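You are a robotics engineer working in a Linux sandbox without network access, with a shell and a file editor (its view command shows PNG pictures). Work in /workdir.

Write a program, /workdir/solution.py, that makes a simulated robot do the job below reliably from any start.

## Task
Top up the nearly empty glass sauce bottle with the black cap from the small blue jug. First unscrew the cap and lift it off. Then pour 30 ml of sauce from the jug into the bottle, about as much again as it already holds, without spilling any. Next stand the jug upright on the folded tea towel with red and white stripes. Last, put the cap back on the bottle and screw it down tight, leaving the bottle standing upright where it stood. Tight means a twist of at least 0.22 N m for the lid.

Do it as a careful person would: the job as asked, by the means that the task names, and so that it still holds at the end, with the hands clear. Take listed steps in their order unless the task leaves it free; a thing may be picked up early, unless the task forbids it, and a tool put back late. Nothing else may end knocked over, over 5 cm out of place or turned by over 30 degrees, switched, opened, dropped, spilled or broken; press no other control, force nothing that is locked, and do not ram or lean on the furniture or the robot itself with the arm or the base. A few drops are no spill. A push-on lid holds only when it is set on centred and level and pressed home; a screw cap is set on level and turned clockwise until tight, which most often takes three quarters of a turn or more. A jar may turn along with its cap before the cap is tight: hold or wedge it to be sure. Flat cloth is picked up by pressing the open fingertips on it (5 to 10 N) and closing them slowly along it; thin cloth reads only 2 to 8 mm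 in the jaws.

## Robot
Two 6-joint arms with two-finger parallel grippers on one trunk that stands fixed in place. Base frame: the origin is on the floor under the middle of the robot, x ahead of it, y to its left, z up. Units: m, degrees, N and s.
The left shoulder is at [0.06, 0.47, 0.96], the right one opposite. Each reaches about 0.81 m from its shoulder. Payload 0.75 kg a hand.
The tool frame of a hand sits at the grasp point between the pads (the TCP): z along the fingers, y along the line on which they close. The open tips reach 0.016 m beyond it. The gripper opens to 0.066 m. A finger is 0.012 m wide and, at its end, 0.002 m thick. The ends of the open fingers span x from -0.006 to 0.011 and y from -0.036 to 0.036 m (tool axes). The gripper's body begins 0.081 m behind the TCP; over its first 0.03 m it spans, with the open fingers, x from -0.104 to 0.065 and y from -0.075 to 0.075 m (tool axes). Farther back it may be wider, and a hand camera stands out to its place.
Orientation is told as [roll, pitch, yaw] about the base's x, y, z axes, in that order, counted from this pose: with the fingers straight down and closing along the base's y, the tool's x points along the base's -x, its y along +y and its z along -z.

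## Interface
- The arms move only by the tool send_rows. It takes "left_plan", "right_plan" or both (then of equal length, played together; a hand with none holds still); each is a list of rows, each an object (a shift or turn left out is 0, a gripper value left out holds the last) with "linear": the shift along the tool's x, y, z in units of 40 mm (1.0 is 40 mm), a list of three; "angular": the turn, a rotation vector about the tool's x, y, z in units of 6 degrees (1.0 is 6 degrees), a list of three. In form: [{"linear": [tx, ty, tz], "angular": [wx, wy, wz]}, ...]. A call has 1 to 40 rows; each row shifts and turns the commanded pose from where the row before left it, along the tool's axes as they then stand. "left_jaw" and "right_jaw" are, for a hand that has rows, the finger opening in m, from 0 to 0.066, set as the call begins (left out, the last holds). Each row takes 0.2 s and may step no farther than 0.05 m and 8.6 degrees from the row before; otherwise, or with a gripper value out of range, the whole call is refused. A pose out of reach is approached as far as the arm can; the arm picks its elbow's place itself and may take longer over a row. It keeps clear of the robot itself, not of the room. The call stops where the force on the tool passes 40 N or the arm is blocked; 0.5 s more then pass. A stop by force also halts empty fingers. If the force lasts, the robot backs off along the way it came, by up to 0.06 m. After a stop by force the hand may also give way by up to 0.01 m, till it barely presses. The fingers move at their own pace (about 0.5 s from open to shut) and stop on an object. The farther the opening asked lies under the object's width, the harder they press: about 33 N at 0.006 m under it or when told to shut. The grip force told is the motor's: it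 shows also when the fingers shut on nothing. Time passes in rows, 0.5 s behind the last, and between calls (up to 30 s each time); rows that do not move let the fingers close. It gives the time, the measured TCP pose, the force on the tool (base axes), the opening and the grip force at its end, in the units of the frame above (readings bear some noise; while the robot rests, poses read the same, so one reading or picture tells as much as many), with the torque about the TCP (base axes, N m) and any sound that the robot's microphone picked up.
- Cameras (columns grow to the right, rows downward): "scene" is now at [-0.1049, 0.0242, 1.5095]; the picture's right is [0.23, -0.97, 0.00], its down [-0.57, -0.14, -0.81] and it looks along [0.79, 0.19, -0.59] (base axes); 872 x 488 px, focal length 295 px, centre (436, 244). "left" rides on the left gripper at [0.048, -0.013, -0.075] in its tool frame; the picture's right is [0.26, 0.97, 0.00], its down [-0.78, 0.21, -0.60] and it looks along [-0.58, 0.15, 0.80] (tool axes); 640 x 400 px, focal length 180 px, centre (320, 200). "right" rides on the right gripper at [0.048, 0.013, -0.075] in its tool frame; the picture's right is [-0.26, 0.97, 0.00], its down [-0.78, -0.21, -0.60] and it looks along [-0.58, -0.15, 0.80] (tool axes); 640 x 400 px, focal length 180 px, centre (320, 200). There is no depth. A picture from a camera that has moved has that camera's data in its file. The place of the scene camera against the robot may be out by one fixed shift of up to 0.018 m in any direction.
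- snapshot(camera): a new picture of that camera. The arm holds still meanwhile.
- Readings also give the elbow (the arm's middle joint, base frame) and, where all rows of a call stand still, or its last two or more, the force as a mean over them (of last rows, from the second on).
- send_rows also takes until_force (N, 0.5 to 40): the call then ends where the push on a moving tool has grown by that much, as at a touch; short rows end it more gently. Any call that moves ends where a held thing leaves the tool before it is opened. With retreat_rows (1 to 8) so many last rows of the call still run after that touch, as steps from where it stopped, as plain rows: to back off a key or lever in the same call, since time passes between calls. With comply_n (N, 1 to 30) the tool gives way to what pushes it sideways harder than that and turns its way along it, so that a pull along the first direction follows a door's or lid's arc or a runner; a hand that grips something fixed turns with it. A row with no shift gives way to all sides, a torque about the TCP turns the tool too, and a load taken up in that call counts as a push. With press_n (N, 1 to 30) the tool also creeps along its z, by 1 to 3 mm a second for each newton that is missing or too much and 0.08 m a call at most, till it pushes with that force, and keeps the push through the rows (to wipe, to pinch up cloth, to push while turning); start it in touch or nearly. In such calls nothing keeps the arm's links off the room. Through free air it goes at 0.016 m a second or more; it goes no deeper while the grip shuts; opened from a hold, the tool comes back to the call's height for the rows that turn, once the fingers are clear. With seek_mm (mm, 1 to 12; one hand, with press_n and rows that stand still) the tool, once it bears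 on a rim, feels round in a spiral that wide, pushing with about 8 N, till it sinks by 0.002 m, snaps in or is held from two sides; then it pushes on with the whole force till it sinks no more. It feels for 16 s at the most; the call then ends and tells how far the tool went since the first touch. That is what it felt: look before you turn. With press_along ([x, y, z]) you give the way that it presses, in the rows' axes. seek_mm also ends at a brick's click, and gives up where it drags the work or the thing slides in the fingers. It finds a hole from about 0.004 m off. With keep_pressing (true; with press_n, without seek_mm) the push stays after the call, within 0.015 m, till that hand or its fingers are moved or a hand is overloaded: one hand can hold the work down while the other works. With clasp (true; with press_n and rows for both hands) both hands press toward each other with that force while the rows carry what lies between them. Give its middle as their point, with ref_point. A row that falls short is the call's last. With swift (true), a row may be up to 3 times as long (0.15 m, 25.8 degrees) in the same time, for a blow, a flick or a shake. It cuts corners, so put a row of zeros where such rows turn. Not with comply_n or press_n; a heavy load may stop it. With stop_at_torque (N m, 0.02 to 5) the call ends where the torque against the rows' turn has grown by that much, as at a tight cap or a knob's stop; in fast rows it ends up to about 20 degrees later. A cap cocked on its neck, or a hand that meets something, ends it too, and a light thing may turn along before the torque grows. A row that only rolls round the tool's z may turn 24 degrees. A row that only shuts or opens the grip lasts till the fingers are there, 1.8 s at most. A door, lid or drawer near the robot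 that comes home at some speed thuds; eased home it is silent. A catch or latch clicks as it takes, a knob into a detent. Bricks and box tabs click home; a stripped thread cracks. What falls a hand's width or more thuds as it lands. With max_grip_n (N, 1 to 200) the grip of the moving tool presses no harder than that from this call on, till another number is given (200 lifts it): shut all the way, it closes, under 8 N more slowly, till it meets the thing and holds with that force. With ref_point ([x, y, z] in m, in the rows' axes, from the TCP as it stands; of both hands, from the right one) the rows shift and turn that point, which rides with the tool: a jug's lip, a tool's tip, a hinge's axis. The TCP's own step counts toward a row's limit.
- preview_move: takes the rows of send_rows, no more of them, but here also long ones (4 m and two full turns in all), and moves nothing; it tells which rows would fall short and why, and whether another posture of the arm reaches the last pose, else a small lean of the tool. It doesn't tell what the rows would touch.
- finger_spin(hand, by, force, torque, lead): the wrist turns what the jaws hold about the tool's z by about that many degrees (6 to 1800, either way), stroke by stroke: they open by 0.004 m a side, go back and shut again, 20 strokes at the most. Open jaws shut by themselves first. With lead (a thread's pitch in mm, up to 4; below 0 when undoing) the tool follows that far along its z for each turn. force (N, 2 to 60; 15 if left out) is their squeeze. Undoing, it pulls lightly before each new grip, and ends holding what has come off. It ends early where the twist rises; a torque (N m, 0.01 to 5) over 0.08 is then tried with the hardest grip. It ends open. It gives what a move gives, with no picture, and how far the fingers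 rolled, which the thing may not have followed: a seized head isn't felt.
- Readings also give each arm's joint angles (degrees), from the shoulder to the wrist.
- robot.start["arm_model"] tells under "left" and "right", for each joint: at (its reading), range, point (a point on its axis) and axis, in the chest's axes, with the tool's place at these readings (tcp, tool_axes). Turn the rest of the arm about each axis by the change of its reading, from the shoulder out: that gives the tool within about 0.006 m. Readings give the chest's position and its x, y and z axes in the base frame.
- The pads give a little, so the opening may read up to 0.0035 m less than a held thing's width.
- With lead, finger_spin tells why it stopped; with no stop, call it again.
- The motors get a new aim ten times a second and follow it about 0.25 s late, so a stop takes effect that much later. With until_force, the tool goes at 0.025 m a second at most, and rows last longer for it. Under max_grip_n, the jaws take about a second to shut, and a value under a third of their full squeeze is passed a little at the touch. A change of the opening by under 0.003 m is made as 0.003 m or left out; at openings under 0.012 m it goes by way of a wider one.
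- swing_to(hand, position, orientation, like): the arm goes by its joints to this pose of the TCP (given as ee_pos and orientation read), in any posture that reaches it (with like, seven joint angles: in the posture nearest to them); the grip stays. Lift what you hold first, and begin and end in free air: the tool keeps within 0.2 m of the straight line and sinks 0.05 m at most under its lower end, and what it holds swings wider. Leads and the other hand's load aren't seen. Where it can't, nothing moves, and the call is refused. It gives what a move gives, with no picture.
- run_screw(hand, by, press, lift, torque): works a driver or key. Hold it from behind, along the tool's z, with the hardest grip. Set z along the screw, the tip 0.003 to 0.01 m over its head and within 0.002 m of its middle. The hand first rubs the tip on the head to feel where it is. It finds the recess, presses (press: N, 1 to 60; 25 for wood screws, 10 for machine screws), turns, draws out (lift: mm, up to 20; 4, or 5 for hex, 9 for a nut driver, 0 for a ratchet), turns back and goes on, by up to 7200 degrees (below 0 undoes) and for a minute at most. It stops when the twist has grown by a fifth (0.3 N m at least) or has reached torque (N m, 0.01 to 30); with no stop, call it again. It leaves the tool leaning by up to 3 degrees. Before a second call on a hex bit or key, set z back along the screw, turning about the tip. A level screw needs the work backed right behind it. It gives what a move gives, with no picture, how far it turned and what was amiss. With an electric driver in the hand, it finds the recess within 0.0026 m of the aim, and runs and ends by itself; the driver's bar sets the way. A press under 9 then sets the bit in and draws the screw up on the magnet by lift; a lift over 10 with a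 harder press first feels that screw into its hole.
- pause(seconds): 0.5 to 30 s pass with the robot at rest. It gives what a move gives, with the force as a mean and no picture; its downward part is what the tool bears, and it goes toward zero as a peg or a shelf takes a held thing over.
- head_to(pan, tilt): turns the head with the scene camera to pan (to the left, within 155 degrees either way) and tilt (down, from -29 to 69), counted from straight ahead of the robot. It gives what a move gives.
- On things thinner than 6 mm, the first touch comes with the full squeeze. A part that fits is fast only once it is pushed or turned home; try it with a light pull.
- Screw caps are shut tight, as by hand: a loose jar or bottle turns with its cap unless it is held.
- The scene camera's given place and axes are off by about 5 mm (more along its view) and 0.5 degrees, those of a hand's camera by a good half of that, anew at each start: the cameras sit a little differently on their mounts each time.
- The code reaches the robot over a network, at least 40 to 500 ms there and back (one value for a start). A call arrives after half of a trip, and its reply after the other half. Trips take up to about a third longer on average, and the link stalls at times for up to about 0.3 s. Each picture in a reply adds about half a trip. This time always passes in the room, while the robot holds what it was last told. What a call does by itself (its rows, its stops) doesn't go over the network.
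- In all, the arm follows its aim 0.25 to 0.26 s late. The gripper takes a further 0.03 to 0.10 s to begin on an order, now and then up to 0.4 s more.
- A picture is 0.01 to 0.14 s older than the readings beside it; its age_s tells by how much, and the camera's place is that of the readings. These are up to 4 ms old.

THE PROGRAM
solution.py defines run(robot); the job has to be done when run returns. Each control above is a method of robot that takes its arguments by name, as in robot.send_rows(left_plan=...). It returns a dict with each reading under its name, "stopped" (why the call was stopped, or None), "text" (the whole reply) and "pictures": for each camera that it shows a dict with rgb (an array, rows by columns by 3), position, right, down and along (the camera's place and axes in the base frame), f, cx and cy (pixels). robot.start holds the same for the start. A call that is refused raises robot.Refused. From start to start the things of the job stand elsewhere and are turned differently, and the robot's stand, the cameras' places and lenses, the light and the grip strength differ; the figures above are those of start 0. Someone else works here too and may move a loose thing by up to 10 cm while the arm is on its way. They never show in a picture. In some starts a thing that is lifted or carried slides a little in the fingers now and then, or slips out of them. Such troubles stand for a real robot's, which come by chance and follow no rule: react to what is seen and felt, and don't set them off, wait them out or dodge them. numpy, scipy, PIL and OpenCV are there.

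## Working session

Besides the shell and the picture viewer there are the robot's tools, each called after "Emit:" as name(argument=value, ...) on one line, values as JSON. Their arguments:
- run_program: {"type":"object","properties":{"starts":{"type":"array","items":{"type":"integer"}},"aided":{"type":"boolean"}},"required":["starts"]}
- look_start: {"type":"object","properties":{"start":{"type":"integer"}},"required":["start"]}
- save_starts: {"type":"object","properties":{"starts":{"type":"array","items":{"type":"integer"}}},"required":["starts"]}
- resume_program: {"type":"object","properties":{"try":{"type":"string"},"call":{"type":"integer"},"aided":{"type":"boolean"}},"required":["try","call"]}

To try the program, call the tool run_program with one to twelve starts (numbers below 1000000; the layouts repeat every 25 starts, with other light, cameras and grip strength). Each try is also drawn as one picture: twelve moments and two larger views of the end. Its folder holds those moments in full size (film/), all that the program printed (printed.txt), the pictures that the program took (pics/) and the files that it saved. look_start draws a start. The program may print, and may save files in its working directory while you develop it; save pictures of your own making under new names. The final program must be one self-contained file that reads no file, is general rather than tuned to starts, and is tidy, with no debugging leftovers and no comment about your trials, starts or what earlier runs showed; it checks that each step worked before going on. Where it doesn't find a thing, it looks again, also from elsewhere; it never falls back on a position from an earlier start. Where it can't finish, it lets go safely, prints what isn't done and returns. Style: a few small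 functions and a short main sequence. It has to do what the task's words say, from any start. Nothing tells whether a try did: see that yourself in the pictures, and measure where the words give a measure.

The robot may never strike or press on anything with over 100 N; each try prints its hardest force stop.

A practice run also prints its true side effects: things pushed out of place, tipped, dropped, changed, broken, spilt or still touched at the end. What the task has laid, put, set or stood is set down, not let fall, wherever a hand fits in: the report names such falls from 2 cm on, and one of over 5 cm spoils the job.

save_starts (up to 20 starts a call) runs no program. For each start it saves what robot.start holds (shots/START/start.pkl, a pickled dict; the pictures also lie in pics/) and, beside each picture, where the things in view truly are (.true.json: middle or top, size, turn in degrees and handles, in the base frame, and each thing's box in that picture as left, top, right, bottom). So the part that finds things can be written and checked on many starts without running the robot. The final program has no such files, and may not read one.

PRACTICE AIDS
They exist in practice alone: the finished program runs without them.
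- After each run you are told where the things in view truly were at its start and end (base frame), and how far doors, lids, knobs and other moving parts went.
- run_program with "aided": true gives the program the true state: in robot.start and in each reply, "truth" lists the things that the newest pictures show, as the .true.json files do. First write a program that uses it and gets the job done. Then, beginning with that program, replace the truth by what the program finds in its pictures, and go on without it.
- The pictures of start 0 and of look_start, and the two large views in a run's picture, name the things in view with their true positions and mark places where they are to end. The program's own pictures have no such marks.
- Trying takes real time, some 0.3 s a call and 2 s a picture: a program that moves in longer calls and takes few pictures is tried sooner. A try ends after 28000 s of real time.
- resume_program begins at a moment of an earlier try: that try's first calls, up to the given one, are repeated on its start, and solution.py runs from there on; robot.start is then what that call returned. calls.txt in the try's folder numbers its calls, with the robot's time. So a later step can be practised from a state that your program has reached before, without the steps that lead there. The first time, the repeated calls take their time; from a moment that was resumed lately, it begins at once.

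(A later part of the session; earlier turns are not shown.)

Emit:
run_program(starts=[300,301,302,303,304,307,309,311,316,321], aided=true)

```text
start 300: the program crashed; ended at 486 s after 182 calls; force stops 0; side effects: bottle was pushed out of place; bottle is still touched; picture: runs/036_start300/film.png
truly, at the start (base frame, m): hot sauce bottle middle [0.542, 0.097, 0.999], turned 124.0 degrees; cream jug middle [0.482, 0.187, 0.965], turned 180.0 degrees; folded tea towel middle [0.366, -0.09, 0.923], turned 151.0 degrees; lid middle [0.542, 0.097, 1.078], turned 124.0 degrees; empty seltzer can middle [0.368, 0.485, 0.976], turned -90.0 degrees; empty seltzer can middle [0.368, 0.4, 0.976], turned -90.0 degrees; empty seltzer can middle [0.368, 0.57, 0.976], turned -90.0 degrees; date stamp middle [0.378, 0.247, 0.954], turned -90.0 degrees; can crusher ram middle [0.628, 0.45, 1.134], slid to -0.0 (shut 0.0, open 0.126); label card middle [0.538, 0.277, 0.916], turned 0.0 degrees; can crusher lever middle [0.675, 0.406, 1.301], turned to -0.0 degrees (shut 0.0, open 115.0)
truly, at the end (base frame, m): hot sauce bottle middle [0.273, 0.086, 1.13], turned 47.0 degrees; cream jug middle [0.482, 0.187, 0.965], turned 180.0 degrees; folded tea towel middle [0.366, -0.09, 0.923], turned 151.0 degrees; lid middle [0.248, 0.116, 1.2], turned 31.0 degrees; date stamp middle [0.378, 0.247, 0.954], turned -90.0 degrees; empty seltzer can middle [0.368, 0.4, 0.976], turned -90.0 degrees; label card middle [0.538, 0.277, 0.916], turned 0.0 degrees; empty seltzer can middle [0.368, 0.485, 0.976], turned -90.0 degrees; returns cupboard drawer middle [0.489, 0.17, 0.751], slid to 0.0 (shut 0.0, open 0.42); empty carton middle [0.7, 0.05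, 1.032], turned -90.0 degrees
truly, parts that move: can crusher ram slides from 0 (shut) to 126 (open) mm: -0 at the start, -0 to -0 on the way, -0 at the end; can crusher lever turns from 0 (shut) to 115 (open) degrees: -0 at the start, -0 to -0 on the way, -0 at the end; returns cupboard drawer slides from 0 (shut) to 420 (open) mm: 0 at the start, 0 to 0 on the way, 0 at the end
calls 182 clock 486.4 real 1450 {'snapshot': 97.6, 'send_rows': 1196.2} cpu 119 MB 193 13:11:02
Traceback (most recent call last):
  File "solution.py", line 1861, in run
    _r(robot); raise RuntimeError('partial test only')
               ^^^^^^^^^^^^^^^^^^^^^^^^^^^^^^^^^^^^^^^
RuntimeError: partial test only

start 301: the program crashed; ended at 433 s after 137 calls; force stops 0; side effects: bottle was pushed out of place; bottle is still touched; picture: runs/036_start301/film.png
truly, at the start (base frame, m): hot sauce bottle middle [0.551, 0.11, 0.999], turned -127.0 degrees; cream jug middle [0.482, 0.248, 0.965], turned -180.0 degrees; folded tea towel middle [0.448, -0.057, 0.923], turned 110.0 degrees; lid middle [0.551, 0.11, 1.078], turned -127.0 degrees; empty seltzer can middle [0.368, 0.55, 0.976], turned -90.0 degrees; empty seltzer can middle [0.368, 0.635, 0.976], turned -90.0 degrees; date stamp middle [0.378, 0.308, 0.954], turned -90.0 degrees; empty seltzer can middle [0.368, 0.72, 0.976], turned -90.0 degrees; can crusher ram middle [0.628, 0.6, 1.134], slid to -0.0 (shut 0.0, open 0.126); label card middle [0.538, 0.338, 0.916], turned 0.0 degrees; can crusher lever middle [0.675, 0.556, 1.301], turned to -0.0 degrees (shut 0.0, open 115.0)
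truly, at the end (base frame, m): hot sauce bottle middle [0.277, 0.082, 1.105], turned -132.0 degrees; cream jug middle [0.482, 0.248, 0.965], turned -180.0 degrees; folded tea towel middle [0.448, -0.057, 0.923], turned 110.0 degrees; lid middle [0.245, 0.159, 1.202], turned 73.0 degrees; date stamp middle [0.378, 0.308, 0.954], turned -90.0 degrees; label card middle [0.538, 0.338, 0.916], turned 0.0 degrees; empty carton middle [0.7, 0.085, 1.032], turned -90.0 degrees; empty carton middle [0.7, -0.03, 1.032], turned -90.0 degrees; empty carton middle [0.7, 0.2, 1.032], turned -90.0 degrees
truly, parts that move: can crusher ram slides from 0 (shut) to 126 (open) mm: -0 at the start, -0 to -0 on the way, -0 at the end; can crusher lever turns from 0 (shut) to 115 (open) degrees: -0 at the start, -0 to -0 on the way, -0 at the end; returns cupboard drawer slides from 0 (shut) to 420 (open) mm: 0 at the start, 0 to 0 on the way, 0 at the end
Trying to cap test: the left hand does not see its thing where it should be.
calls 137 clock 433.3 real 1278 {'snapshot': 128.4, 'send_rows': 953.1} cpu 168 MB 216 13:12:06
Traceback (most recent call last):
  File "solution.py", line 1861, in run
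    _r(robot); raise RuntimeError('partial test only')
               ^^^^^^^^^^^^^^^^^^^^^^^^^^^^^^^^^^^^^^^
RuntimeError: partial test only

start 302: the program crashed; ended at 414 s after 150 calls; force stops 0; side effects: bottle was pushed out of place; bottle is still touched; bottle does not stay where it was left; picture: runs/036_start302/film.png
truly, at the start (base frame, m): hot sauce bottle middle [0.401, -0.003, 0.999], turned -9.0 degrees; cream jug middle [0.508, 0.11, 0.965], turned -179.0 degrees; folded tea towel middle [0.545, -0.206, 0.923], turned 176.0 degrees; lid middle [0.401, -0.003, 1.078], turned -9.0 degrees; empty seltzer can middle [0.368, 0.435, 0.976], turned -90.0 degrees; empty seltzer can middle [0.368, 0.52, 0.976], turned -90.0 degrees; empty seltzer can middle [0.368, 0.35, 0.976], turned -90.0 degrees; can crusher ram middle [0.628, 0.4, 1.134], slid to -0.0 (shut 0.0, open 0.126); date stamp middle [0.378, 0.173, 0.954], turned -90.0 degrees; can crusher lever middle [0.675, 0.356, 1.301], turned to -0.0 degrees (shut 0.0, open 115.0); dirty plate middle [0.458, 0.78, 0.927], turned 180.0 degrees; label card middle [0.538, 0.203, 0.916], turned 0.0 degrees
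truly, at the end (base frame, m): hot sauce bottle middle [0.281, 0.076, 1.108], turned -6.0 degrees; cream jug middle [0.508, 0.11, 0.965], turned -179.0 degrees; folded tea towel middle [0.545, -0.206, 0.923], turned 176.0 degrees; lid middle [0.252, 0.104, 1.18], turned -175.0 degrees; date stamp middle [0.378, 0.173, 0.954], turned -90.0 degrees; empty seltzer can middle [0.368, 0.35, 0.976], turned -90.0 degrees; label card middle [0.538, 0.203, 0.916], turned 0.0 degrees; empty seltzer can middle [0.368, 0.435, 0.976], turned -90.0 degrees; returns cupboard drawer middle [0.489, 0.12, 0.751], slid to 0.0 (shut 0.0, open 0.42); empty carton middle [0.7, 0.0, 1.032], turned -90.0 degrees
truly, parts that move: can crusher ram slides from 0 (shut) to 126 (open) mm: -0 at the start, -0 to -0 on the way, -0 at the end; can crusher lever turns from 0 (shut) to 115 (open) degrees: -0 at the start, -0 to -0 on the way, -0 at the end; returns cupboard drawer slides from 0 (shut) to 420 (open) mm: 0 at the start, 0 to 0 on the way, 0 at the end
calls 150 clock 413.8 real 1185 {'snapshot': 90.7, 'send_rows': 963.7} cpu 101 MB 204 13:12:12
Traceback (most recent call last):
  File "solution.py", line 1861, in run
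    _r(robot); raise RuntimeError('partial test only')
               ^^^^^^^^^^^^^^^^^^^^^^^^^^^^^^^^^^^^^^^
RuntimeError: partial test only

start 303: the program crashed; ended at 373 s after 127 calls; force stops 0; side effects: bottle was pushed out of place; bottle is still touched; picture: runs/036_start303/film.png
truly, at the start (base frame, m): hot sauce bottle middle [0.571, 0.138, 0.999], turned -119.0 degrees; cream jug middle [0.34, 0.187, 0.965], turned -86.0 degrees; folded tea towel middle [0.401, -0.012, 0.923], turned -97.0 degrees; lid middle [0.571, 0.138, 1.078], turned -119.0 degrees; empty seltzer can middle [0.368, 0.55, 0.976], turned -90.0 degrees; date stamp middle [0.344, 0.34, 0.954], turned -90.0 degrees; empty seltzer can middle [0.368, 0.635, 0.976], turned -90.0 degrees; empty seltzer can middle [0.368, 0.72, 0.976], turned -90.0 degrees; label card middle [0.504, 0.37, 0.916], turned 0.0 degrees; can crusher ram middle [0.628, 0.6, 1.134], slid to -0.0 (shut 0.0, open 0.126); can crusher lever middle [0.675, 0.556, 1.301], turned to -0.0 degrees (shut 0.0, open 115.0)
truly, at the end (base frame, m): hot sauce bottle middle [0.273, 0.083, 1.111], turned -76.0 degrees; cream jug middle [0.34, 0.187, 0.965], turned -86.0 degrees; folded tea towel middle [0.401, -0.012, 0.923], turned -97.0 degrees; lid middle [0.235, 0.106, 1.185], turned -5.0 degrees; date stamp middle [0.344, 0.34, 0.954], turned -90.0 degrees; label card middle [0.504, 0.37, 0.916], turned 0.0 degrees; empty carton middle [0.7, 0.085, 1.032], turned -90.0 degrees
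truly, parts that move: can crusher ram slides from 0 (shut) to 126 (open) mm: -0 at the start, -0 to -0 on the way, -0 at the end; can crusher lever turns from 0 (shut) to 115 (open) degrees: -0 at the start, -0 to -0 on the way, -0 at the end; returns cupboard drawer slides from 0 (shut) to 420 (open) mm: 0 at the start, 0 to 0 on the way, 0 at the end
calls 127 clock 372.9 real 1083 {'snapshot': 95.0, 'send_rows': 846.1} cpu 95 MB 193 13:12:09
Traceback (most recent call last):
  File "solution.py", line 1861, in run
    _r(robot); raise RuntimeError('partial test only')
               ^^^^^^^^^^^^^^^^^^^^^^^^^^^^^^^^^^^^^^^
RuntimeError: partial test only

start 304: the program crashed; ended at 383 s after 143 calls; force stops 1, the hardest at 40 N; side effects: bottle was pushed out of place; bottle is still touched; picture: runs/036_start304/film.png
truly, at the start (base frame, m): hot sauce bottle middle [0.434, 0.073, 0.999], turned -60.0 degrees; cream jug middle [0.534, 0.097, 0.965], turned 86.0 degrees; folded tea towel middle [0.495, -0.242, 0.923], turned -133.0 degrees; lid middle [0.434, 0.073, 1.078], turned -60.0 degrees; empty seltzer can middle [0.368, 0.435, 0.976], turned -90.0 degrees; empty seltzer can middle [0.368, 0.52, 0.976], turned -90.0 degrees; empty seltzer can middle [0.368, 0.35, 0.976], turned -90.0 degrees; date stamp middle [0.378, 0.227, 0.954], turned -90.0 degrees; can crusher ram middle [0.628, 0.4, 1.134], slid to -0.0 (shut 0.0, open 0.126); label card middle [0.538, 0.257, 0.916], turned 0.0 degrees; dirty plate middle [0.458, 0.78, 0.927], turned 180.0 degrees; can crusher lever middle [0.675, 0.356, 1.301], turned to -0.0 degrees (shut 0.0, open 115.0)
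truly, at the end (base frame, m): hot sauce bottle middle [0.285, 0.079, 1.117], turned -85.0 degrees; cream jug middle [0.534, 0.097, 0.965], turned 86.0 degrees; folded tea towel middle [0.495, -0.242, 0.923], turned -133.0 degrees; lid middle [0.246, 0.144, 1.228], turned 54.0 degrees; date stamp middle [0.378, 0.227, 0.954], turned -90.0 degrees; empty seltzer can middle [0.368, 0.35, 0.976], turned -90.0 degrees; label card middle [0.538, 0.257, 0.916], turned 0.0 degrees; empty seltzer can middle [0.368, 0.435, 0.976], turned -90.0 degrees; returns cupboard drawer middle [0.489, 0.12, 0.751], slid to 0.0 (shut 0.0, open 0.42); empty carton middle [0.7, 0.0, 1.032], turned -90.0 degrees
truly, parts that move: can crusher ram slides from 0 (shut) to 126 (open) mm: -0 at the start, -0 to -0 on the way, -0 at the end; can crusher lever turns from 0 (shut) to 115 (open) degrees: -0 at the start, -0 to -0 on the way, -0 at the end; returns cupboard drawer slides from 0 (shut) to 420 (open) mm: 0 at the start, 0 to 0 on the way, 0 at the end
Trying to cap test: the right hand was stopped: stopped in row 7 (right hand): the force on the tool passed its limit at 40 N (the readings are from after the stop); the commanded pose is now the measured one.
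calls 143 clock 382.6 real 1167 {'snapshot': 81.4, 'send_rows': 947.6} cpu 101 MB 195 13:11:07
Traceback (most recent call last):
  File "solution.py", line 1861, in run
    _r(robot); raise RuntimeError('partial test only')
               ^^^^^^^^^^^^^^^^^^^^^^^^^^^^^^^^^^^^^^^
RuntimeError: partial test only

start 307: the program crashed; ended at 373 s after 132 calls; force stops 1, the hardest at 40 N; side effects: bottle was pushed out of place; bottle is still touched; picture: runs/036_start307/film.png
truly, at the start (base frame, m): hot sauce bottle middle [0.509, 0.033, 0.999], turned 35.0 degrees; cream jug middle [0.511, 0.155, 0.965], turned -178.0 degrees; folded tea towel middle [0.465, -0.129, 0.923], turned -87.0 degrees; lid middle [0.509, 0.033, 1.078], turned 35.0 degrees; empty seltzer can middle [0.368, 0.5, 0.976], turned -90.0 degrees; empty seltzer can middle [0.368, 0.585, 0.976], turned -90.0 degrees; empty seltzer can middle [0.368, 0.67, 0.976], turned -90.0 degrees; date stamp middle [0.378, 0.232, 0.954], turned -90.0 degrees; can crusher ram middle [0.628, 0.55, 1.134], slid to -0.0 (shut 0.0, open 0.126); label card middle [0.538, 0.262, 0.916], turned 0.0 degrees; can crusher lever middle [0.675, 0.506, 1.301], turned to -0.0 degrees (shut 0.0, open 115.0)
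truly, at the end (base frame, m): hot sauce bottle middle [0.294, 0.069, 1.118], turned -4.0 degrees; cream jug middle [0.511, 0.155, 0.965], turned -178.0 degrees; folded tea towel middle [0.465, -0.129, 0.923], turned -87.0 degrees; lid middle [0.274, 0.103, 1.19], turned 178.0 degrees; empty seltzer can middle [0.368, 0.5, 0.976], turned -90.0 degrees; empty seltzer can middle [0.368, 0.585, 0.976], turned -90.0 degrees; date stamp middle [0.378, 0.232, 0.954], turned -90.0 degrees; empty seltzer can middle [0.368, 0.67, 0.976], turned -90.0 degrees; can crusher ram middle [0.628, 0.55, 1.134], slid to -0.0 (shut 0.0, open 0.126); label card middle [0.538, 0.262, 0.916], turned 0.0 degrees; can crusher lever middle [0.675, 0.506, 1.301], turned to -0.0 degrees (shut 0.0, open 115.0); empty carton middle [0.7, 0.035, 1.032], turned -90.0 degrees; empty carton middle [0.7, 0.15, 1.032], turned -90.0 degrees; empty carton middle [0.7, -0.08, 1.032], turned -90.0 degrees
truly, parts that move: can crusher ram slides from 0 (shut) to 126 (open) mm: -0 at the start, -0 to -0 on the way, -0 at the end; can crusher lever turns from 0 (shut) to 115 (open) degrees: -0 at the start, -0 to -0 on the way, -0 at the end; returns cupboard drawer slides from 0 (shut) to 420 (open) mm: 0 at the start, 0 to 0 on the way, 0 at the end
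Trying to cap test: the left hand did not get a proper hold.
calls 132 clock 373.3 real 1138 {'snapshot': 83.7, 'send_rows': 927.0} cpu 100 MB 204 13:11:05
Traceback (most recent call last):
  File "solution.py", line 1861, in run
    _r(robot); raise RuntimeError('partial test only')
               ^^^^^^^^^^^^^^^^^^^^^^^^^^^^^^^^^^^^^^^
RuntimeError: partial test only

start 309: the program crashed; ended at 391 s after 136 calls; force stops 2, the hardest at 42 N; side effects: bottle was pushed out of place; bottle is still touched; picture: runs/036_start309/film.png
truly, at the start (base frame, m): hot sauce bottle middle [0.5, 0.049, 0.999], turned -45.0 degrees; cream jug middle [0.597, 0.158, 0.965], turned -4.0 degrees; folded tea towel middle [0.49, -0.158, 0.923], turned 109.0 degrees; lid middle [0.5, 0.049, 1.078], turned -45.0 degrees; empty seltzer can middle [0.418, 0.45, 0.976], turned -90.0 degrees; empty seltzer can middle [0.418, 0.535, 0.976], turned -90.0 degrees; empty seltzer can middle [0.418, 0.62, 0.976], turned -90.0 degrees; date stamp middle [0.459, 0.24, 0.954], turned -90.0 degrees; can crusher ram middle [0.678, 0.5, 1.134], slid to -0.0 (shut 0.0, open 0.126); label card middle [0.619, 0.27, 0.916], turned 0.0 degrees; can crusher lever middle [0.725, 0.456, 1.301], turned to -0.0 degrees (shut 0.0, open 115.0)
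truly, at the end (base frame, m): hot sauce bottle middle [0.324, 0.056, 1.09], turned -45.0 degrees; cream jug middle [0.597, 0.158, 0.965], turned -4.0 degrees; folded tea towel middle [0.49, -0.158, 0.923], turned 109.0 degrees; lid middle [0.299, 0.095, 1.158], turned 46.0 degrees; empty seltzer can middle [0.418, 0.45, 0.976], turned -90.0 degrees; empty seltzer can middle [0.418, 0.535, 0.976], turned -90.0 degrees; date stamp middle [0.459, 0.24, 0.954], turned -90.0 degrees; empty seltzer can middle [0.418, 0.62, 0.976], turned -90.0 degrees; can crusher ram middle [0.678, 0.5, 1.134], slid to -0.0 (shut 0.0, open 0.126); label card middle [0.619, 0.27, 0.916], turned 0.0 degrees; returns cupboard drawer middle [0.539, 0.22, 0.751], slid to 0.0 (shut 0.0, open 0.42); empty carton middle [0.75, 0.1, 1.032], turned -90.0 degrees; empty carton middle [0.75, -0.015, 1.032], turned -90.0 degrees
truly, parts that move: can crusher ram slides from 0 (shut) to 126 (open) mm: -0 at the start, -0 to -0 on the way, -0 at the end; can crusher lever turns from 0 (shut) to 115 (open) degrees: -0 at the start, -0 to -0 on the way, -0 at the end; returns cupboard drawer slides from 0 (shut) to 420 (open) mm: 0 at the start, 0 to 0 on the way, 0 at the end
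Trying to cap test: the left hand did not get a proper hold.
Trying to cap test: the left hand was stopped: stopped in row 3 (left hand): the force on the tool passed its limit at 42 N (the readings are from after the stop) (hand on the other arm); the commanded pose is now the measured one.
Trying to cap test: the left hand was stopped: stopped in row 3 (left hand): the force on the tool passed its limit at 40 N (the readings are from after the stop) (hand on the other arm); the commanded pose is now the measured one.
calls 136 clock 391.1 real 1064 {'snapshot': 81.0, 'send_rows': 856.3} cpu 101 MB 231 13:13:15
Traceback (most recent call last):
  File "solution.py", line 1861, in run
    _r(robot); raise RuntimeError('partial test only')
               ^^^^^^^^^^^^^^^^^^^^^^^^^^^^^^^^^^^^^^^
RuntimeError: partial test only

start 311: the program crashed; ended at 364 s after 112 calls; force stops 0; side effects: bottle was pushed out of place; bottle is still touched; picture: runs/036_start311/film.png
truly, at the start (base frame, m): hot sauce bottle middle [0.629, 0.234, 0.999], turned -123.0 degrees; cream jug middle [0.438, 0.229, 0.965], turned -109.0 degrees; folded tea towel middle [0.415, -0.01, 0.923], turned 144.0 degrees; lid middle [0.629, 0.234, 1.078], turned -123.0 degrees; empty seltzer can middle [0.368, 0.45, 0.976], turned -90.0 degrees; empty seltzer can middle [0.368, 0.535, 0.976], turned -90.0 degrees; empty seltzer can middle [0.368, 0.62, 0.976], turned -90.0 degrees; date stamp middle [0.378, 0.347, 0.954], turned -90.0 degrees; can crusher ram middle [0.628, 0.5, 1.134], slid to -0.0 (shut 0.0, open 0.126); label card middle [0.538, 0.377, 0.916], turned 0.0 degrees; can crusher lever middle [0.675, 0.456, 1.301], turned to -0.0 degrees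 (shut 0.0, open 115.0)
truly, at the end (base frame, m): hot sauce bottle middle [0.276, 0.081, 1.124], turned -133.0 degrees; cream jug middle [0.438, 0.229, 0.965], turned -109.0 degrees; folded tea towel middle [0.415, -0.01, 0.923], turned 144.0 degrees; lid middle [0.252, 0.107, 1.197], turned -146.0 degrees; date stamp middle [0.378, 0.347, 0.954], turned -90.0 degrees; empty seltzer can middle [0.368, 0.45, 0.976], turned -90.0 degrees; empty carton middle [0.7, 0.1, 1.032], turned -90.0 degrees; empty carton middle [0.7, -0.015, 1.032], turned -90.0 degrees; label card middle [0.538, 0.377, 0.916], turned 0.0 degrees; returns cupboard drawer middle [0.489, 0.22, 0.751], slid to 0.0 (shut 0.0, open 0.42)
truly, parts that move: can crusher ram slides from 0 (shut) to 126 (open) mm: -0 at the start, -0 to -0 on the way, -0 at the end; can crusher lever turns from 0 (shut) to 115 (open) degrees: -0 at the start, -0 to -0 on the way, -0 at the end; returns cupboard drawer slides from 0 (shut) to 420 (open) mm: 0 at the start, 0 to 0 on the way, 0 at the end
calls 112 clock 363.9 real 1077 {'snapshot': 99.9, 'send_rows': 864.9} cpu 81 MB 195 13:11:06
Traceback (most recent call last):
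  File "solution.py", line 1861, in run
    _r(robot); raise RuntimeError('partial test only')
               ^^^^^^^^^^^^^^^^^^^^^^^^^^^^^^^^^^^^^^^
RuntimeError: partial test only

start 316: the program crashed; ended at 395 s after 133 calls; force stops 0; side effects: bottle was pushed out of place; bottle is still touched; picture: runs/036_start316/film.png
truly, at the start (base frame, m): hot sauce bottle middle [0.602, 0.052, 0.999], turned 175.0 degrees; cream jug middle [0.48, 0.193, 0.965], turned 105.0 degrees; folded tea towel middle [0.395, -0.091, 0.923], turned -84.0 degrees; lid middle [0.602, 0.052, 1.078], turned 175.0 degrees; empty seltzer can middle [0.368, 0.55, 0.976], turned -90.0 degrees; empty seltzer can middle [0.368, 0.635, 0.976], turned -90.0 degrees; date stamp middle [0.378, 0.3, 0.954], turned -90.0 degrees; empty seltzer can middle [0.368, 0.72, 0.976], turned -90.0 degrees; can crusher ram middle [0.628, 0.6, 1.134], slid to -0.0 (shut 0.0, open 0.126); label card middle [0.538, 0.33, 0.916], turned 0.0 degrees; can crusher lever middle [0.675, 0.556, 1.301], turned to -0.0 degrees (shut 0.0, open 115.0)
truly, at the end (base frame, m): hot sauce bottle middle [0.271, 0.083, 1.126], turned 106.0 degrees; cream jug middle [0.48, 0.193, 0.965], turned 105.0 degrees; folded tea towel middle [0.395, -0.091, 0.923], turned -84.0 degrees; lid middle [0.247, 0.097, 1.203], turned 70.0 degrees; date stamp middle [0.378, 0.3, 0.954], turned -90.0 degrees; label card middle [0.538, 0.33, 0.916], turned 0.0 degrees; empty carton middle [0.7, 0.085, 1.032], turned -90.0 degrees
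truly, parts that move: can crusher ram slides from 0 (shut) to 126 (open) mm: -0 at the start, -0 to -0 on the way, -0 at the end; can crusher lever turns from 0 (shut) to 115 (open) degrees: -0 at the start, -0 to -0 on the way, -0 at the end; returns cupboard drawer slides from 0 (shut) to 420 (open) mm: 0 at the start, 0 to 0 on the way, 0 at the end
calls 133 clock 394.9 real 1086 {'snapshot': 87.5, 'send_rows': 867.1} cpu 110 MB 204 13:13:17
Traceback (most recent call last):
  File "solution.py", line 1861, in run
    _r(robot); raise RuntimeError('partial test only')
               ^^^^^^^^^^^^^^^^^^^^^^^^^^^^^^^^^^^^^^^
RuntimeError: partial test only

start 321: the program crashed; ended at 398 s after 124 calls; force stops 0; side effects: bottle was pushed out of place; bottle is still touched; picture: runs/036_start321/film.png
truly, at the start (base frame, m): hot sauce bottle middle [0.659, 0.287, 0.999], turned 18.0 degrees; cream jug middle [0.533, 0.287, 0.965], turned 148.0 degrees; folded tea towel middle [0.426, 0.033, 0.923], turned -108.0 degrees; lid middle [0.659, 0.287, 1.078], turned 18.0 degrees; empty seltzer can middle [0.418, 0.5, 0.976], turned -90.0 degrees; empty seltzer can middle [0.418, 0.585, 0.976], turned -90.0 degrees; date stamp middle [0.428, 0.411, 0.954], turned -90.0 degrees; empty seltzer can middle [0.418, 0.67, 0.976], turned -90.0 degrees; label card middle [0.588, 0.441, 0.916], turned 0.0 degrees; can crusher ram middle [0.678, 0.55, 1.134], slid to -0.0 (shut 0.0, open 0.126); can crusher lever middle [0.725, 0.506, 1.301], turned to -0.0 degrees (shut 0.0, open 115.0)
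truly, at the end (base frame, m): hot sauce bottle middle [0.274, 0.077, 1.114], turned 7.0 degrees; cream jug middle [0.533, 0.287, 0.965], turned 148.0 degrees; folded tea towel middle [0.426, 0.033, 0.923], turned -108.0 degrees; lid middle [0.229, 0.092, 1.182], turned -59.0 degrees; empty seltzer can middle [0.418, 0.5, 0.976], turned -90.0 degrees; empty seltzer can middle [0.418, 0.585, 0.976], turned -90.0 degrees; date stamp middle [0.428, 0.411, 0.954], turned -90.0 degrees; empty seltzer can middle [0.418, 0.67, 0.976], turned -90.0 degrees; label card middle [0.588, 0.441, 0.916], turned 0.0 degrees; can crusher ram middle [0.678, 0.55, 1.134], slid to -0.0 (shut 0.0, open 0.126)
truly, parts that move: can crusher ram slides from 0 (shut) to 126 (open) mm: -0 at the start, -0 to -0 on the way, -0 at the end; can crusher lever turns from 0 (shut) to 115 (open) degrees: -0 at the start, -0 to -0 on the way, -0 at the end; returns cupboard drawer slides from 0 (shut) to 420 (open) mm: 0 at the start, 0 to 0 on the way, 0 at the end
Trying to cap test: the left hand does not see its thing where it should be.
Trying to cap test: the left hand does not see its thing where it should be.
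calls 124 clock 398.1 real 1127 {'snapshot': 118.8, 'send_rows': 856.6} cpu 115 MB 195 13:12:09
Traceback (most recent call last):
  File "solution.py", line 1861, in run
    _r(robot); raise RuntimeError('partial test only')
               ^^^^^^^^^^^^^^^^^^^^^^^^^^^^^^^^^^^^^^^
RuntimeError: partial test only
```

```bash
cd /workdir; for d in runs/036_*; do echo "== $d"; grep -h "CYCLE\|withdraw {\|Trying" $d/log.txt | cut -c1-220; done; cat dev/g5.py
```

```text
== runs/036_start300
[46] withdraw {} capped False turned 0 hot s[ 278   80 1127]y47.0t30 cream[482 187 965]y180.0t0 lid[ 240  142 1257]y9.0t30
CYCLE 0 [0. 0. 0.] 472
[68] captest/seat_cap/withdraw/withdraw {} [] [-0.4, -1.5, -5.9]
[71] withdraw {'touch': -4.6, 'sunk': 9.2} capped True turned 135 hot s[ 275   80 1130]y49.0t25 cream[482 187 965]y180.0t0 lid[ 255  107 1204]y41.0t25
[86] withdraw {} capped False turned 135 hot s[ 277   79 1128]y49.0t25 cream[482 187 965]y180.0t0 lid[ 241  128 1259]y1.0t25
CYCLE 1 [-3  0  2] 775
[114] captest/seat_cap/withdraw/withdraw {} [] [-2.1, -1.2, -9.0]
[117] withdraw {'touch': -3.6, 'sunk': 9.2} capped True turned 136 hot s[ 273   86 1128]y49.0t29 cream[482 187 965]y180.0t0 lid[ 249  117 1199]y36.0t29
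[135] withdraw {} capped False turned 136 hot s[ 274   84 1129]y48.0t30 cream[482 187 965]y180.0t0 lid[ 227  144 1259]y-7.0t30
CYCLE 2 [1.5 2.  0. ] 1120
[158] withdraw {'touch': -2.2, 'sunk': 1.2} capped False turned 132 hot s[ 272   86 1123]y47.0t33 cream[482 187 965]y180.0t0 lid[ 239  136 1265]y36.0t26
[179] captest/seat_cap/withdraw/withdraw {} [] [0.6, -5.5, -2.2]
[182] withdraw {'touch': -1.9, 'sunk': 8.2} capped True turned 134 hot s[ 273   86 1130]y47.0t29 cream[482 187 965]y180.0t0 lid[ 248  116 1200]y31.0t29
== runs/036_start301
[45] withdraw {} capped False turned 0 hot s[ 279   82 1117]y-140.0t32 cream[482 248 965]y-180.0t0 lid[ 234  145 1239]y-177.0t32
CYCLE 0 [0. 0. 0.] 515
[68] captest/seat_cap/withdraw/withdraw {} [] [1.7, -2.5, -4.5]
[71] withdraw {'touch': -7.6, 'sunk': 9.9} capped True turned 135 hot s[ 274   87 1116]y-137.0t31 cream[482 248 965]y-180.0t0 lid[ 247  119 1186]y-144.0t31
[88] withdraw {} capped False turned 135 hot s[ 275   86 1114]y-137.0t31 cream[482 248 965]y-180.0t0 lid[ 226  142 1239]y174.0t31
CYCLE 1 [ 3  0 -2] 857
[108] captest/seat_cap/withdraw/withdraw {} [] [0.8, -2.8, -4.2]
[111] withdraw {'touch': -7.8, 'sunk': 5.4} capped True turned 30 hot s[ 276   84 1113]y-135.0t26 cream[482 248 965]y-180.0t0 lid[ 251  110 1187]y-43.0t26
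[129] withdraw {} capped False turned 30 hot s[ 278   81 1104]y-132.0t23 cream[482 248 965]y-180.0t0 lid[ 237  111 1226]y-85.0t26
CYCLE 2 [ 1.5 -2.   0. ] 1208
Trying to cap test: the left hand does not see its thing where it should be.
== runs/036_start302
[43] withdraw {} capped False turned 0 hot s[ 277   77 1121]y-10.0t33 cream[508 110 965]y-179.0t0 lid[ 229  142 1242]y-61.0t33
CYCLE 0 [0. 0. 0.] 429
[67] captest/seat_cap/withdraw/withdraw {} [] [0.1, 2.8, -9.4]
[70] withdraw {'touch': 2.0, 'sunk': 1.1} capped True turned 135 hot s[ 273   84 1111]y-8.0t33 cream[508 110 965]y-179.0t0 lid[ 245  118 1178]y-20.0t33
[86] withdraw {} capped False turned 135 hot s[ 274   82 1111]y-8.0t34 cream[508 110 965]y-179.0t0 lid[ 219  139 1233]y-76.0t34
CYCLE 1 [-3  0  2] 751
[108] captest/seat_cap/withdraw/withdraw {} [] [-4.4, 4.9, -21.6]
[111] withdraw {'touch': 1.2, 'sunk': 5.5} capped True turned 43 hot s[ 278   79 1116]y-8.0t34 cream[508 110 965]y-179.0t0 lid[ 251  116 1184]y60.0t34
[128] withdraw {} capped False turned 43 hot s[ 278   79 1109]y-7.0t35 cream[508 110 965]y-179.0t0 lid[ 226  144 1227]y22.0t34
CYCLE 2 [ 1.5 -2.  -0. ] 1056
[147] captest/seat_cap/withdraw/withdraw {} [] [-3.7, 14.4, -20.3]
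[150] withdraw {'touch': -1.5, 'sunk': 1.4} capped True turned 13 hot s[ 281   76 1108]y-6.0t29 cream[508 110 965]y-179.0t0 lid[ 252  104 1180]y-175.0t29
== runs/036_start303
[47] withdraw {} capped False turned 0 hot s[ 272   85 1115]y-77.0t32 cream[340 187 965]y-86.0t0 lid[ 235  152 1238]y-120.0t32
CYCLE 0 [0. 0. 0.] 469
[65] captest/seat_cap/withdraw/withdraw {} [] [0.3, -2.0, -3.8]
[68] withdraw {'touch': -4.0, 'sunk': 7.4} capped True turned 134 hot s[ 268   91 1112]y-76.0t32 cream[340 187 965]y-86.0t0 lid[ 244  126 1181]y-82.0t32
[84] withdraw {} capped False turned 134 hot s[ 270   90 1111]y-76.0t32 cream[340 187 965]y-86.0t0 lid[ 224  155 1236]y-125.0t32
CYCLE 1 [-3  0  2] 764
[104] captest/seat_cap/withdraw/withdraw {} [] [-1.2, -0.2, -15.3]
[107] withdraw {'touch': -2.1, 'sunk': 8.5} capped True turned 33 hot s[ 274   87 1118]y-78.0t34 cream[340 187 965]y-86.0t0 lid[ 253  127 1186]y19.0t34
[124] captest/withdraw/withdraw {} [] [0.7, 3.3, -5.4]
[127] withdraw {} capped True turned 33 hot s[ 273   83 1111]y-76.0t29 cream[340 187 965]y-86.0t0 lid[ 235  106 1185]y-5.0t50
== runs/036_start304
[43] withdraw {} capped False turned 0 hot s[ 282   78 1119]y-84.0t29 cream[534  97 965]y86.0t0 lid[ 251  141 1249]y-134.0t28
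CYCLE 0 [0. 0. 0.] 462
[69] captest/seat_cap/withdraw/withdraw {} [] [-2.4, 2.2, -13.9]
[72] withdraw {'touch': -1.2, 'sunk': 11.1} capped True turned 131 hot s[ 275   83 1120]y-83.0t28 cream[534  97 965]y86.0t0 lid[ 254  116 1191]y-98.0t28
[93] withdraw {} capped False turned 131 hot s[ 276   82 1118]y-83.0t28 cream[534  97 965]y86.0t0 lid[ 241  139 1243]y-135.0t28
CYCLE 1 [-3  0 -2] 812
[116] captest/seat_cap/withdraw/withdraw {} [] [-0.5, -3.1, -13.3]
[119] withdraw {'touch': -2.1, 'sunk': 11.5} capped True turned 103 hot s[ 277   82 1123]y-83.0t31 cream[534  97 965]y86.0t0 lid[ 259  120 1193]y-65.0t31
[139] withdraw {} capped False turned 103 hot s[ 277   79 1114]y-80.0t26 cream[534  97 965]y86.0t0 lid[ 241  127 1235]y-108.0t33
CYCLE 2 [ 1.5 -2.   0. ] 1155
Trying to cap test: the right hand was stopped: stopped in row 7 (right hand): the force on the tool passed its limit at 40 N (the readings are from after the stop); the commanded pose is now the measured one.
== runs/036_start307
[46] withdraw {} capped False turned 0 hot s[ 280   69 1126]y-1.0t30 cream[511 155 965]y-178.0t0 lid[ 243  132 1251]y-46.0t30
CYCLE 0 [0. 0. 0.] 478
[65] captest/seat_cap/withdraw/withdraw {} [] [4.4, -12.0, 5.4]
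[68] withdraw {'touch': 0.2, 'sunk': 12.5} capped True turned 50 hot s[ 285   65 1129]y-4.0t23 cream[511 155 965]y-178.0t0 lid[ 266   92 1204]y62.0t23
[88] withdraw {} capped False turned 50 hot s[ 280   75 1128]y-4.0t28 cream[511 155 965]y-178.0t0 lid[ 254  140 1256]y24.0t31
CYCLE 1 [ 3  0 -2] 831
[107] captest/seat_cap/withdraw/withdraw {} [] [-4.6, 7.2, -19.1]
[110] withdraw {'touch': -1.6, 'sunk': 11.5} capped True turned 18 hot s[ 279   78 1131]y-4.0t27 cream[511 155 965]y-178.0t0 lid[ 258  108 1205]y179.0t27
Trying to cap test: the left hand did not get a proper hold.
== runs/036_start309
[47] withdraw {} capped False turned 0 hot s[ 277   80 1125]y-46.0t28 cream[597 158 965]y-4.0t0 lid[ 240  143 1250]y-93.0t30
CYCLE 0 [0. 0. 0.] 468
[70] captest/seat_cap/withdraw/withdraw {} [] [-4.0, 5.4, -20.9]
[73] withdraw {'touch': -0.5, 'sunk': 12.3} capped True turned 25 hot s[ 278   83 1126]y-46.0t28 cream[597 158 965]y-4.0t0 lid[ 258  117 1199]y55.0t28
Trying to cap test: the left hand did not get a proper hold.
Trying to cap test: the left hand was stopped: stopped in row 3 (left hand): the force on the tool passed its limit at 42 N (the readings are from after the stop) (hand on the other arm); the commanded pose is now the me
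Trying to cap test: the left hand was stopped: stopped in row 3 (left hand): the force on the tool passed its limit at 40 N (the readings are from after the stop) (hand on the other arm); the commanded pose is now the me
== runs/036_start311
[47] withdraw {} capped False turned 0 hot s[ 281   76 1126]y-137.0t29 cream[438 229 965]y-109.0t0 lid[ 243  136 1255]y-176.0t28
CYCLE 0 [0. 0. 0.] 531
[70] captest/seat_cap/withdraw/withdraw {} [] [-2.0, 3.4, -12.6]
[73] withdraw {'touch': -2.7, 'sunk': 9.6} capped True turned 135 hot s[ 274   82 1126]y-135.0t29 cream[438 229 965]y-109.0t0 lid[ 250  113 1197]y-144.0t29
[88] withdraw {} capped False turned 135 hot s[ 276   82 1123]y-135.0t29 cream[438 229 965]y-109.0t0 lid[ 230  137 1249]y174.0t28
CYCLE 1 [-3  0  2] 894
[109] captest/seat_cap/withdraw/withdraw {} [] [-6.7, 10.8, -14.8]
[112] withdraw {'touch': -3.9, 'sunk': 8.1} capped True turned 134 hot s[ 276   81 1125]y-133.0t26 cream[438 229 965]y-109.0t0 lid[ 252  107 1198]y-146.0t26
== runs/036_start316
[51] withdraw {} capped False turned 0 hot s[ 277   80 1131]y110.0t26 cream[480 193 965]y105.0t0 lid[ 239  137 1266]y65.0t27
CYCLE 0 [0. 0. 0.] 498
[70] captest/seat_cap/withdraw/withdraw {} [] [-3.4, 9.6, -19.3]
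[73] withdraw {'touch': -2.9, 'sunk': 9.8} capped True turned 135 hot s[ 270   87 1130]y109.0t27 cream[480 193 965]y105.0t0 lid[ 249  117 1203]y107.0t27
[89] withdraw {} capped False turned 135 hot s[ 272   85 1129]y108.0t27 cream[480 193 965]y105.0t0 lid[ 232  144 1264]y62.0t27
CYCLE 1 [ 3  0 -2] 798
[109] captest/seat_cap/withdraw/withdraw {} [] [3.8, -4.7, -0.8]
[112] withdraw {'touch': -8.2, 'sunk': 10.5} capped True turned 135 hot s[ 270   85 1131]y108.0t23 cream[480 193 965]y105.0t0 lid[ 248  109 1205]y116.0t23
[130] captest/withdraw/withdraw {} [] [-3.8, 10.7, -14.4]
[133] withdraw {} capped True turned 135 hot s[ 271   83 1126]y106.0t20 cream[480 193 965]y105.0t0 lid[ 247   97 1203]y70.0t20
== runs/036_start321
[49] withdraw {} capped False turned 0 hot s[ 276   80 1122]y3.0t30 cream[533 287 965]y148.0t0 lid[ 242  144 1249]y-44.0t25
CYCLE 0 [0. 0. 0.] 465
[73] captest/seat_cap/withdraw/withdraw {} [] [-2.2, 0.0, -8.6]
[76] withdraw {'touch': -2.0, 'sunk': 9.3} capped True turned 137 hot s[ 272   87 1122]y4.0t30 cream[533 287 965]y148.0t0 lid[ 245  117 1193]y-8.0t30
[93] captest/withdraw/withdraw {} [] [0.9, -0.3, 4.8]
[97] withdraw {} capped True turned 137 hot s[ 273   77 1113]y7.0t34 cream[533 287 965]y148.0t0 lid[ 228   92 1182]y-62.0t49
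Trying to cap test: the left hand does not see its thing where it should be.
Trying to cap test: the left hand does not see its thing where it should be.
from S import *
import sys
def P(t,h):
    r,p,y=t[h+'_orientation']; return at(t[h+'_ee_pos'])@turn(z=y)@turn(y=p)@turn(x=r)@turn(y=180)
for run in sys.argv[1:]:
    T=pickle.load(open(f'/workdir/runs/{run}/trace.pkl','rb'))
    print(run)
    prev=None
    for i,t in enumerate(T):
        if 'seat_cap' in t['who'] and 'clock' in t and t['name']=='send_rows' and any(w in t['who'] for w in('feel','twist')) or ('seat_cap' in t['who'] and i+1<len(T) and 'feel' in T[i+1]['who']):
            g=lambda n:[x for x in t.get('truth') or [] if x['name']==n and x['centre'][0]<.78]
            b,l=g('hot sauce bottle'),g('lid')
            if not(b and l): print(t['n'],'none'); continue
            b,l=b[0],l[0]
            if prev is None: print(b,l); prev=1
            d=(np.array(l['centre'])-b['centre'])*1000
            # bottle frame: lean toward 120 deg by true tilt
            R=(turn(z=120)@turn(y=b['tilt']))[:3,:3]
            print(t['n'],t['who'][-26:],(R.T@d).round(1),'dist',norm(d).round(1),'tilts',b['tilt'],l['tilt'],'F',t['left_ft_force'],t['right_ft_force'],t['left_grip_width'],t['right_grip_width'])
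```

```bash
cd /workdir; export OMP_NUM_THREADS=1 OPENBLAS_NUM_THREADS=1; grep -A40 "^\[73\] withdraw" runs/036_start309/log.txt | cut -c1-230 | head -48; echo; grep -A30 "^\[110\] withdraw" runs/036_start307/log.txt | cut -c1-230 | head -32
```

```text
[73] withdraw {'touch': -0.5, 'sunk': 12.3} capped True turned 25 hot s[ 278   83 1126]y-46.0t28 cream[597 158 965]y-4.0t0 lid[ 258  117 1199]y55.0t28
[75] #20 captest/grip_cap/offer/check q0.33 [ 1 -1  2] [5 3 0] 
[76] #21 captest/grip_cap/approach q0.28 [-7 -7 13] [-2 -1 -3] 
[77] #22 captest/grip_cap/approach q0.29 [0 1 1] [0 0 0] 
[82] #23 captest/grip_cap q0.28 [ 1  1 -1] [-1 -1  3] 
[85] #24 captest/grip_cap q0.28 [ 3  0 -1] [0 0 0] 
[90] captest/grip_cap left grip 0.0 hot s[ 284   78 1115]y-45.0t25 cream[597 158 965]y-4.0t0 lid[ 262  105 1189]y57.0t26
Trying to cap test: the left hand did not get a proper hold.
[91] recover/let_go left grip 0.0444 hot s[ 287   76 1121]y-45.0t29 cream[597 158 965]y-4.0t0 lid[ 264  108 1193]y48.0t29
==  captest at call 95
[98] #25 captest/grip_cap/offer/check q0.31 [ 0 -2  0] [3 0 1] 
[99] #26 captest/grip_cap/approach q0.29 [-7 -8 13] [-1  0 -2] 
[100] #27 captest/grip_cap/approach q0.30 [0 0 1] [0 0 0] 
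[103] #28 captest/grip_cap q0.28 [1 2 1] [0 0 3] 
[108] #29 captest/grip_cap q0.23 [ 3 -1  0] [ 0  0 -2] 
[111] captest/grip_cap/move/follow/send ['stopped in row 3 (left hand): the force on the tool passed its limit at 42 N (the readings are from after the stop) (hand on the other arm); the commanded pose ']
Trying to cap test: the left hand was stopped: stopped in row 3 (left hand): the force on the tool passed its limit at 42 N (the readings are from after the stop) (hand on the other arm); the commanded pose is now the measured one
[112] recover/let_go left grip 0.0481 hot s[ 302   70 1105]y-45.0t31 cream[597 158 965]y-4.0t0 lid[ 279  105 1176]y47.0t31
==  captest at call 116
[119] #30 captest/grip_cap/offer/check q0.30 [0 0 0] [1 0 1] 
[120] #31 captest/grip_cap/approach q0.26 [-7 -9 14] [-2 -1 -2] 
[121] #32 captest/grip_cap/approach q0.26 [0 0 0] [0 0 1] 
[124] #33 captest/grip_cap q0.27 [ 3  2 -1] [ 0 -1  3] 
[129] #34 captest/grip_cap q0.23 [ 4 -1  0] [ 0  0 -4] 
[131] captest/grip_cap/move/follow/send ['stopped in row 3 (left hand): the force on the tool passed its limit at 40 N (the readings are from after the stop) (hand on the other arm); the commanded pose ']
Trying to cap test: the left hand was stopped: stopped in row 3 (left hand): the force on the tool passed its limit at 40 N (the readings are from after the stop) (hand on the other arm); the commanded pose is now the measured one
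[132] recover/let_go left grip 0.0481 hot s[ 324   56 1091]y-45.0t34 cream[597 158 965]y-4.0t0 lid[ 300   95 1159]y46.0t34
==  captest at call 136
calls 136 clock 391.1 real 1064 {'snapshot': 81.0, 'send_rows': 856.3} cpu 101 MB 231 13:13:15

[110] withdraw {'touch': -1.6, 'sunk': 11.5} capped True turned 18 hot s[ 279   78 1131]y-4.0t27 cream[511 155 965]y-178.0t0 lid[ 258  108 1205]y179.0t27
[112] #30 captest/grip_cap/offer/check q0.32 [ 0 -2  2] [6 2 1] 
[113] #31 captest/grip_cap/approach q0.24 [-9 -4  9] [ 2  2 -2] 
[114] #32 captest/grip_cap/approach q0.24 [ 0 -2  3] [-2 -1 -2] 
[117] #33 captest/grip_cap q0.25 [-2  2 -1] [ 0  1 -3] 
[122] #34 captest/grip_cap q0.22 [ 6 -1  1] [ 0  0 -6] 
[127] captest/grip_cap/grip/grip/send ['stopped in row 2 (right hand): the force on the tool passed its limit at 40 N (the readings are from after the stop) (hand on the other arm); the commanded pose']
[127] captest/grip_cap left grip 0.0 hot s[ 294   71 1116]y-4.0t29 cream[511 155 965]y-178.0t0 lid[ 274  105 1188]y178.0t29
Trying to cap test: the left hand did not get a proper hold.
[128] recover/let_go left grip 0.0456 hot s[ 296   67 1122]y-3.0t29 cream[511 155 965]y-178.0t0 lid[ 274  101 1194]y179.0t29
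==  captest at call 132
calls 132 clock 373.3 real 1138 {'snapshot': 83.7, 'send_rows': 927.0} cpu 100 MB 204 13:11:05
```

```bash
cd /workdir/dev; export OMP_NUM_THREADS=1 OPENBLAS_NUM_THREADS=1; python3 g5.py 036_start309 036_start307 036_start302 036_start301| grep -v "^{" | cut -c1-190; sed -n 1,200p log.py | cut -c1-260 | head -70
```

```text
036_start309


# ---- development logging
import pickle, time, traceback, sys, base64, copy
np.set_printoptions(suppress=True, linewidth=200, precision=4)
SHOTS, LAST, STATES, SPENT, TIMES = [], {}, {}, {}, []
import builtins; LOGF=open('log.txt','w')
def print(*a,**k):
    builtins.print(*a,file=LOGF,flush=True)
    if str(a[0])[:4] in('Tryi','Not ','Done','call','RESU'): builtins.print(*a)
def thing(name):
    l=[x for x in LAST.get('truth') or [] if x['name']==name and x['centre'][0]<.78]
    return l[0] if l else None
def true(*names):
    return ' '.join(f"{n[:5]}{np.round(np.array(t['centre'])*1000).astype(int)}y{t.get('yaw')}t{t.get('tilt')}" for n in names or ('hot sauce bottle','cream jug','lid') for t in [thing(n)] if t)
def caller(k=2):
    f=sys._getframe(k); names=[]
    while f and f.f_code.co_name not in ('run','_run'): names.append(f.f_code.co_name); f=f.f_back
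    return '/'.join(n for n in names[::-1] if n not in('find','<lambda>','<genexpr>','<listcomp>','attempt','wrapped','take','pick'))
SF=open('shots.pkl','wb'); TRACE=[]
def keep(tag,view,shape,T,q,guess=None,a=()):
    SHOTS.append(0); pickle.dump(dict(tag=tag.split('/')[0],n=LAST['n'],png=cv2.imencode('.png',view.rgb.astype(np.uint8))[1],cam=view.pose,f=view.focal,c=view.centre,clear=np.packbits(view.clear.astype(np.uint8)),T=T,guess=guess,args=a,q=q,shape=[tuple(p) for
def nums(k,*names):
    f=sys._getframe(k+1); return {a:round(float(b),1) for a,b in f.f_locals.items() if a in names}
_locate=locate
def locate(view,shape,guess,*a,**k):
    T,q=_locate(view,shape,guess,*a,**k); tag=caller()
    print(f"[{LAST.get('n')}] #{len(SHOTS)} {tag} q{q:.2f}",((middle_of(shape,T)-middle_of(shape,guess))*1000).round().astype(int),spin(T@inv(guess)).round().astype(int),true() if VERBOSE else '',flush=True)
    keep(tag,view,shape,T,q,guess,a)
    return T,q
_search=search
def search(view,shape,near=None):
    T,q=_search(view,shape,near); tag=caller()
    print(f"[{LAST.get('n')}] #{len(SHOTS)} {tag} scene q{q:.2f}",(T[:2,3]*1000).round(),round(bearing(T[:3,0])),'' if near is None else ((T[:3,3]-near)*1000).round()); keep(tag,view,shape,T,q)
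    return T,q
_choose=choose
def choose(what,table,*choices):
    r=_choose(what,table,*choices); print('plan',what,[x[:2,3] if isinstance(x,np.ndarray) else int(x) for x in r],round(table.max(),2)); return r
_withdraw=withdraw
def withdraw(job):
    a=nums(1,'touch','rim','sunk','resisted'); _withdraw(job); print(f"[{LAST['n']}] withdraw",a,'capped',job.capped,'turned',round(job.turned),true())
_relax=Hand.relax
def relax(self):
    print(f"[{LAST['n']}]",caller(),nums(1,'touch','rim','sunk'),(np.array(sys._getframe(1).f_locals.get('lags',[]))*1000).round().astype(int),LAST[self.name+'_ft_force']); _relax(self)
Hand.relax=relax
_twist=twist
def twist(job,to,**k):
    r=_twist(job,to,**k); print(f"[{LAST['n']}] twist",r[0],round(r[1]),LAST['left_moment']); return r
_gauge=gauge
def gauge(view,first,label,start,noise):
    r=_gauge(view,first,label,start,noise); me=sys._getframe(1).f_locals['self']; j=thing('cream jug')
    print(f"[{LAST['n']}] #{len(SHOTS)} gauge {LAST['clock']:.1f}s tilt {me.tilt:.1f} lean {lean(me.jug):.1f} true {j and j.get('tilt')} ml {PER_MM*(r-FIRST_LEVEL):.1f} noise {noise:.2f} lip",(apply(turn(z=-me.heading)@me.jug,LIP)*1000).round(1)); keep('gauge'
_check_cap=check_cap
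def check_cap(left):
    b=left.held; _check_cap(left); print(f"[{LAST['n']}] check_cap",(origin(b)*1000).round(1),(origin(left.held)*1000).round(1))
_align=Pour.align
def align(self,*a):
    b=self.jug; _align(self,*a); print(f"[{LAST['n']}] aligned lip",*[(apply(turn(z=-self.heading)@j,LIP)*1000).round(1) for j in(b,self.jug)],spin(turn(z=-self.heading)@self.jug).round(),true('hot sauce bottle','cream jug'))
Pour.align=align
_visit=Pour.visit
def visit(self,lookout):
    v=_visit(self,lookout); keep('stereo',v,JUG,self.jug,0,inv(upright(self.bottle))@self.bottle); return v
Pour.visit=visit
_best=best
def best(fits):
    fits=list(fits); r=_best(fits)
    if sys._getframe(1).f_code.co_name=='align': print('  stereo',np.round([q for _,q in fits],2),(np.array([apply(T,LIP)-apply(r[0],LIP) for T,_ in fits])*1000).round().astype(int)[:,:2].tolist())
    return r
class Spy:
    def __init__(s,r): s.r=r; s.start=r.start; s.Refused=r.Refused; LAST.update(r.start); LAST['n']=0Traceback (most recent call last):
  File "/workdir/dev/g5.py", line 19, in <module>
    print(t['n'],t['who'][-26:],(R.T@d).round(1),'dist',norm(d).round(1),'tilts',b['tilt'],l['tilt'],'F',t['left_ft_force'],t['right_ft_force'],t['left_grip_width'],t['right_grip_width'])
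                                                                                                         ~^^^^^^^^^^^^^^^^^
KeyError: 'left_ft_force'
```

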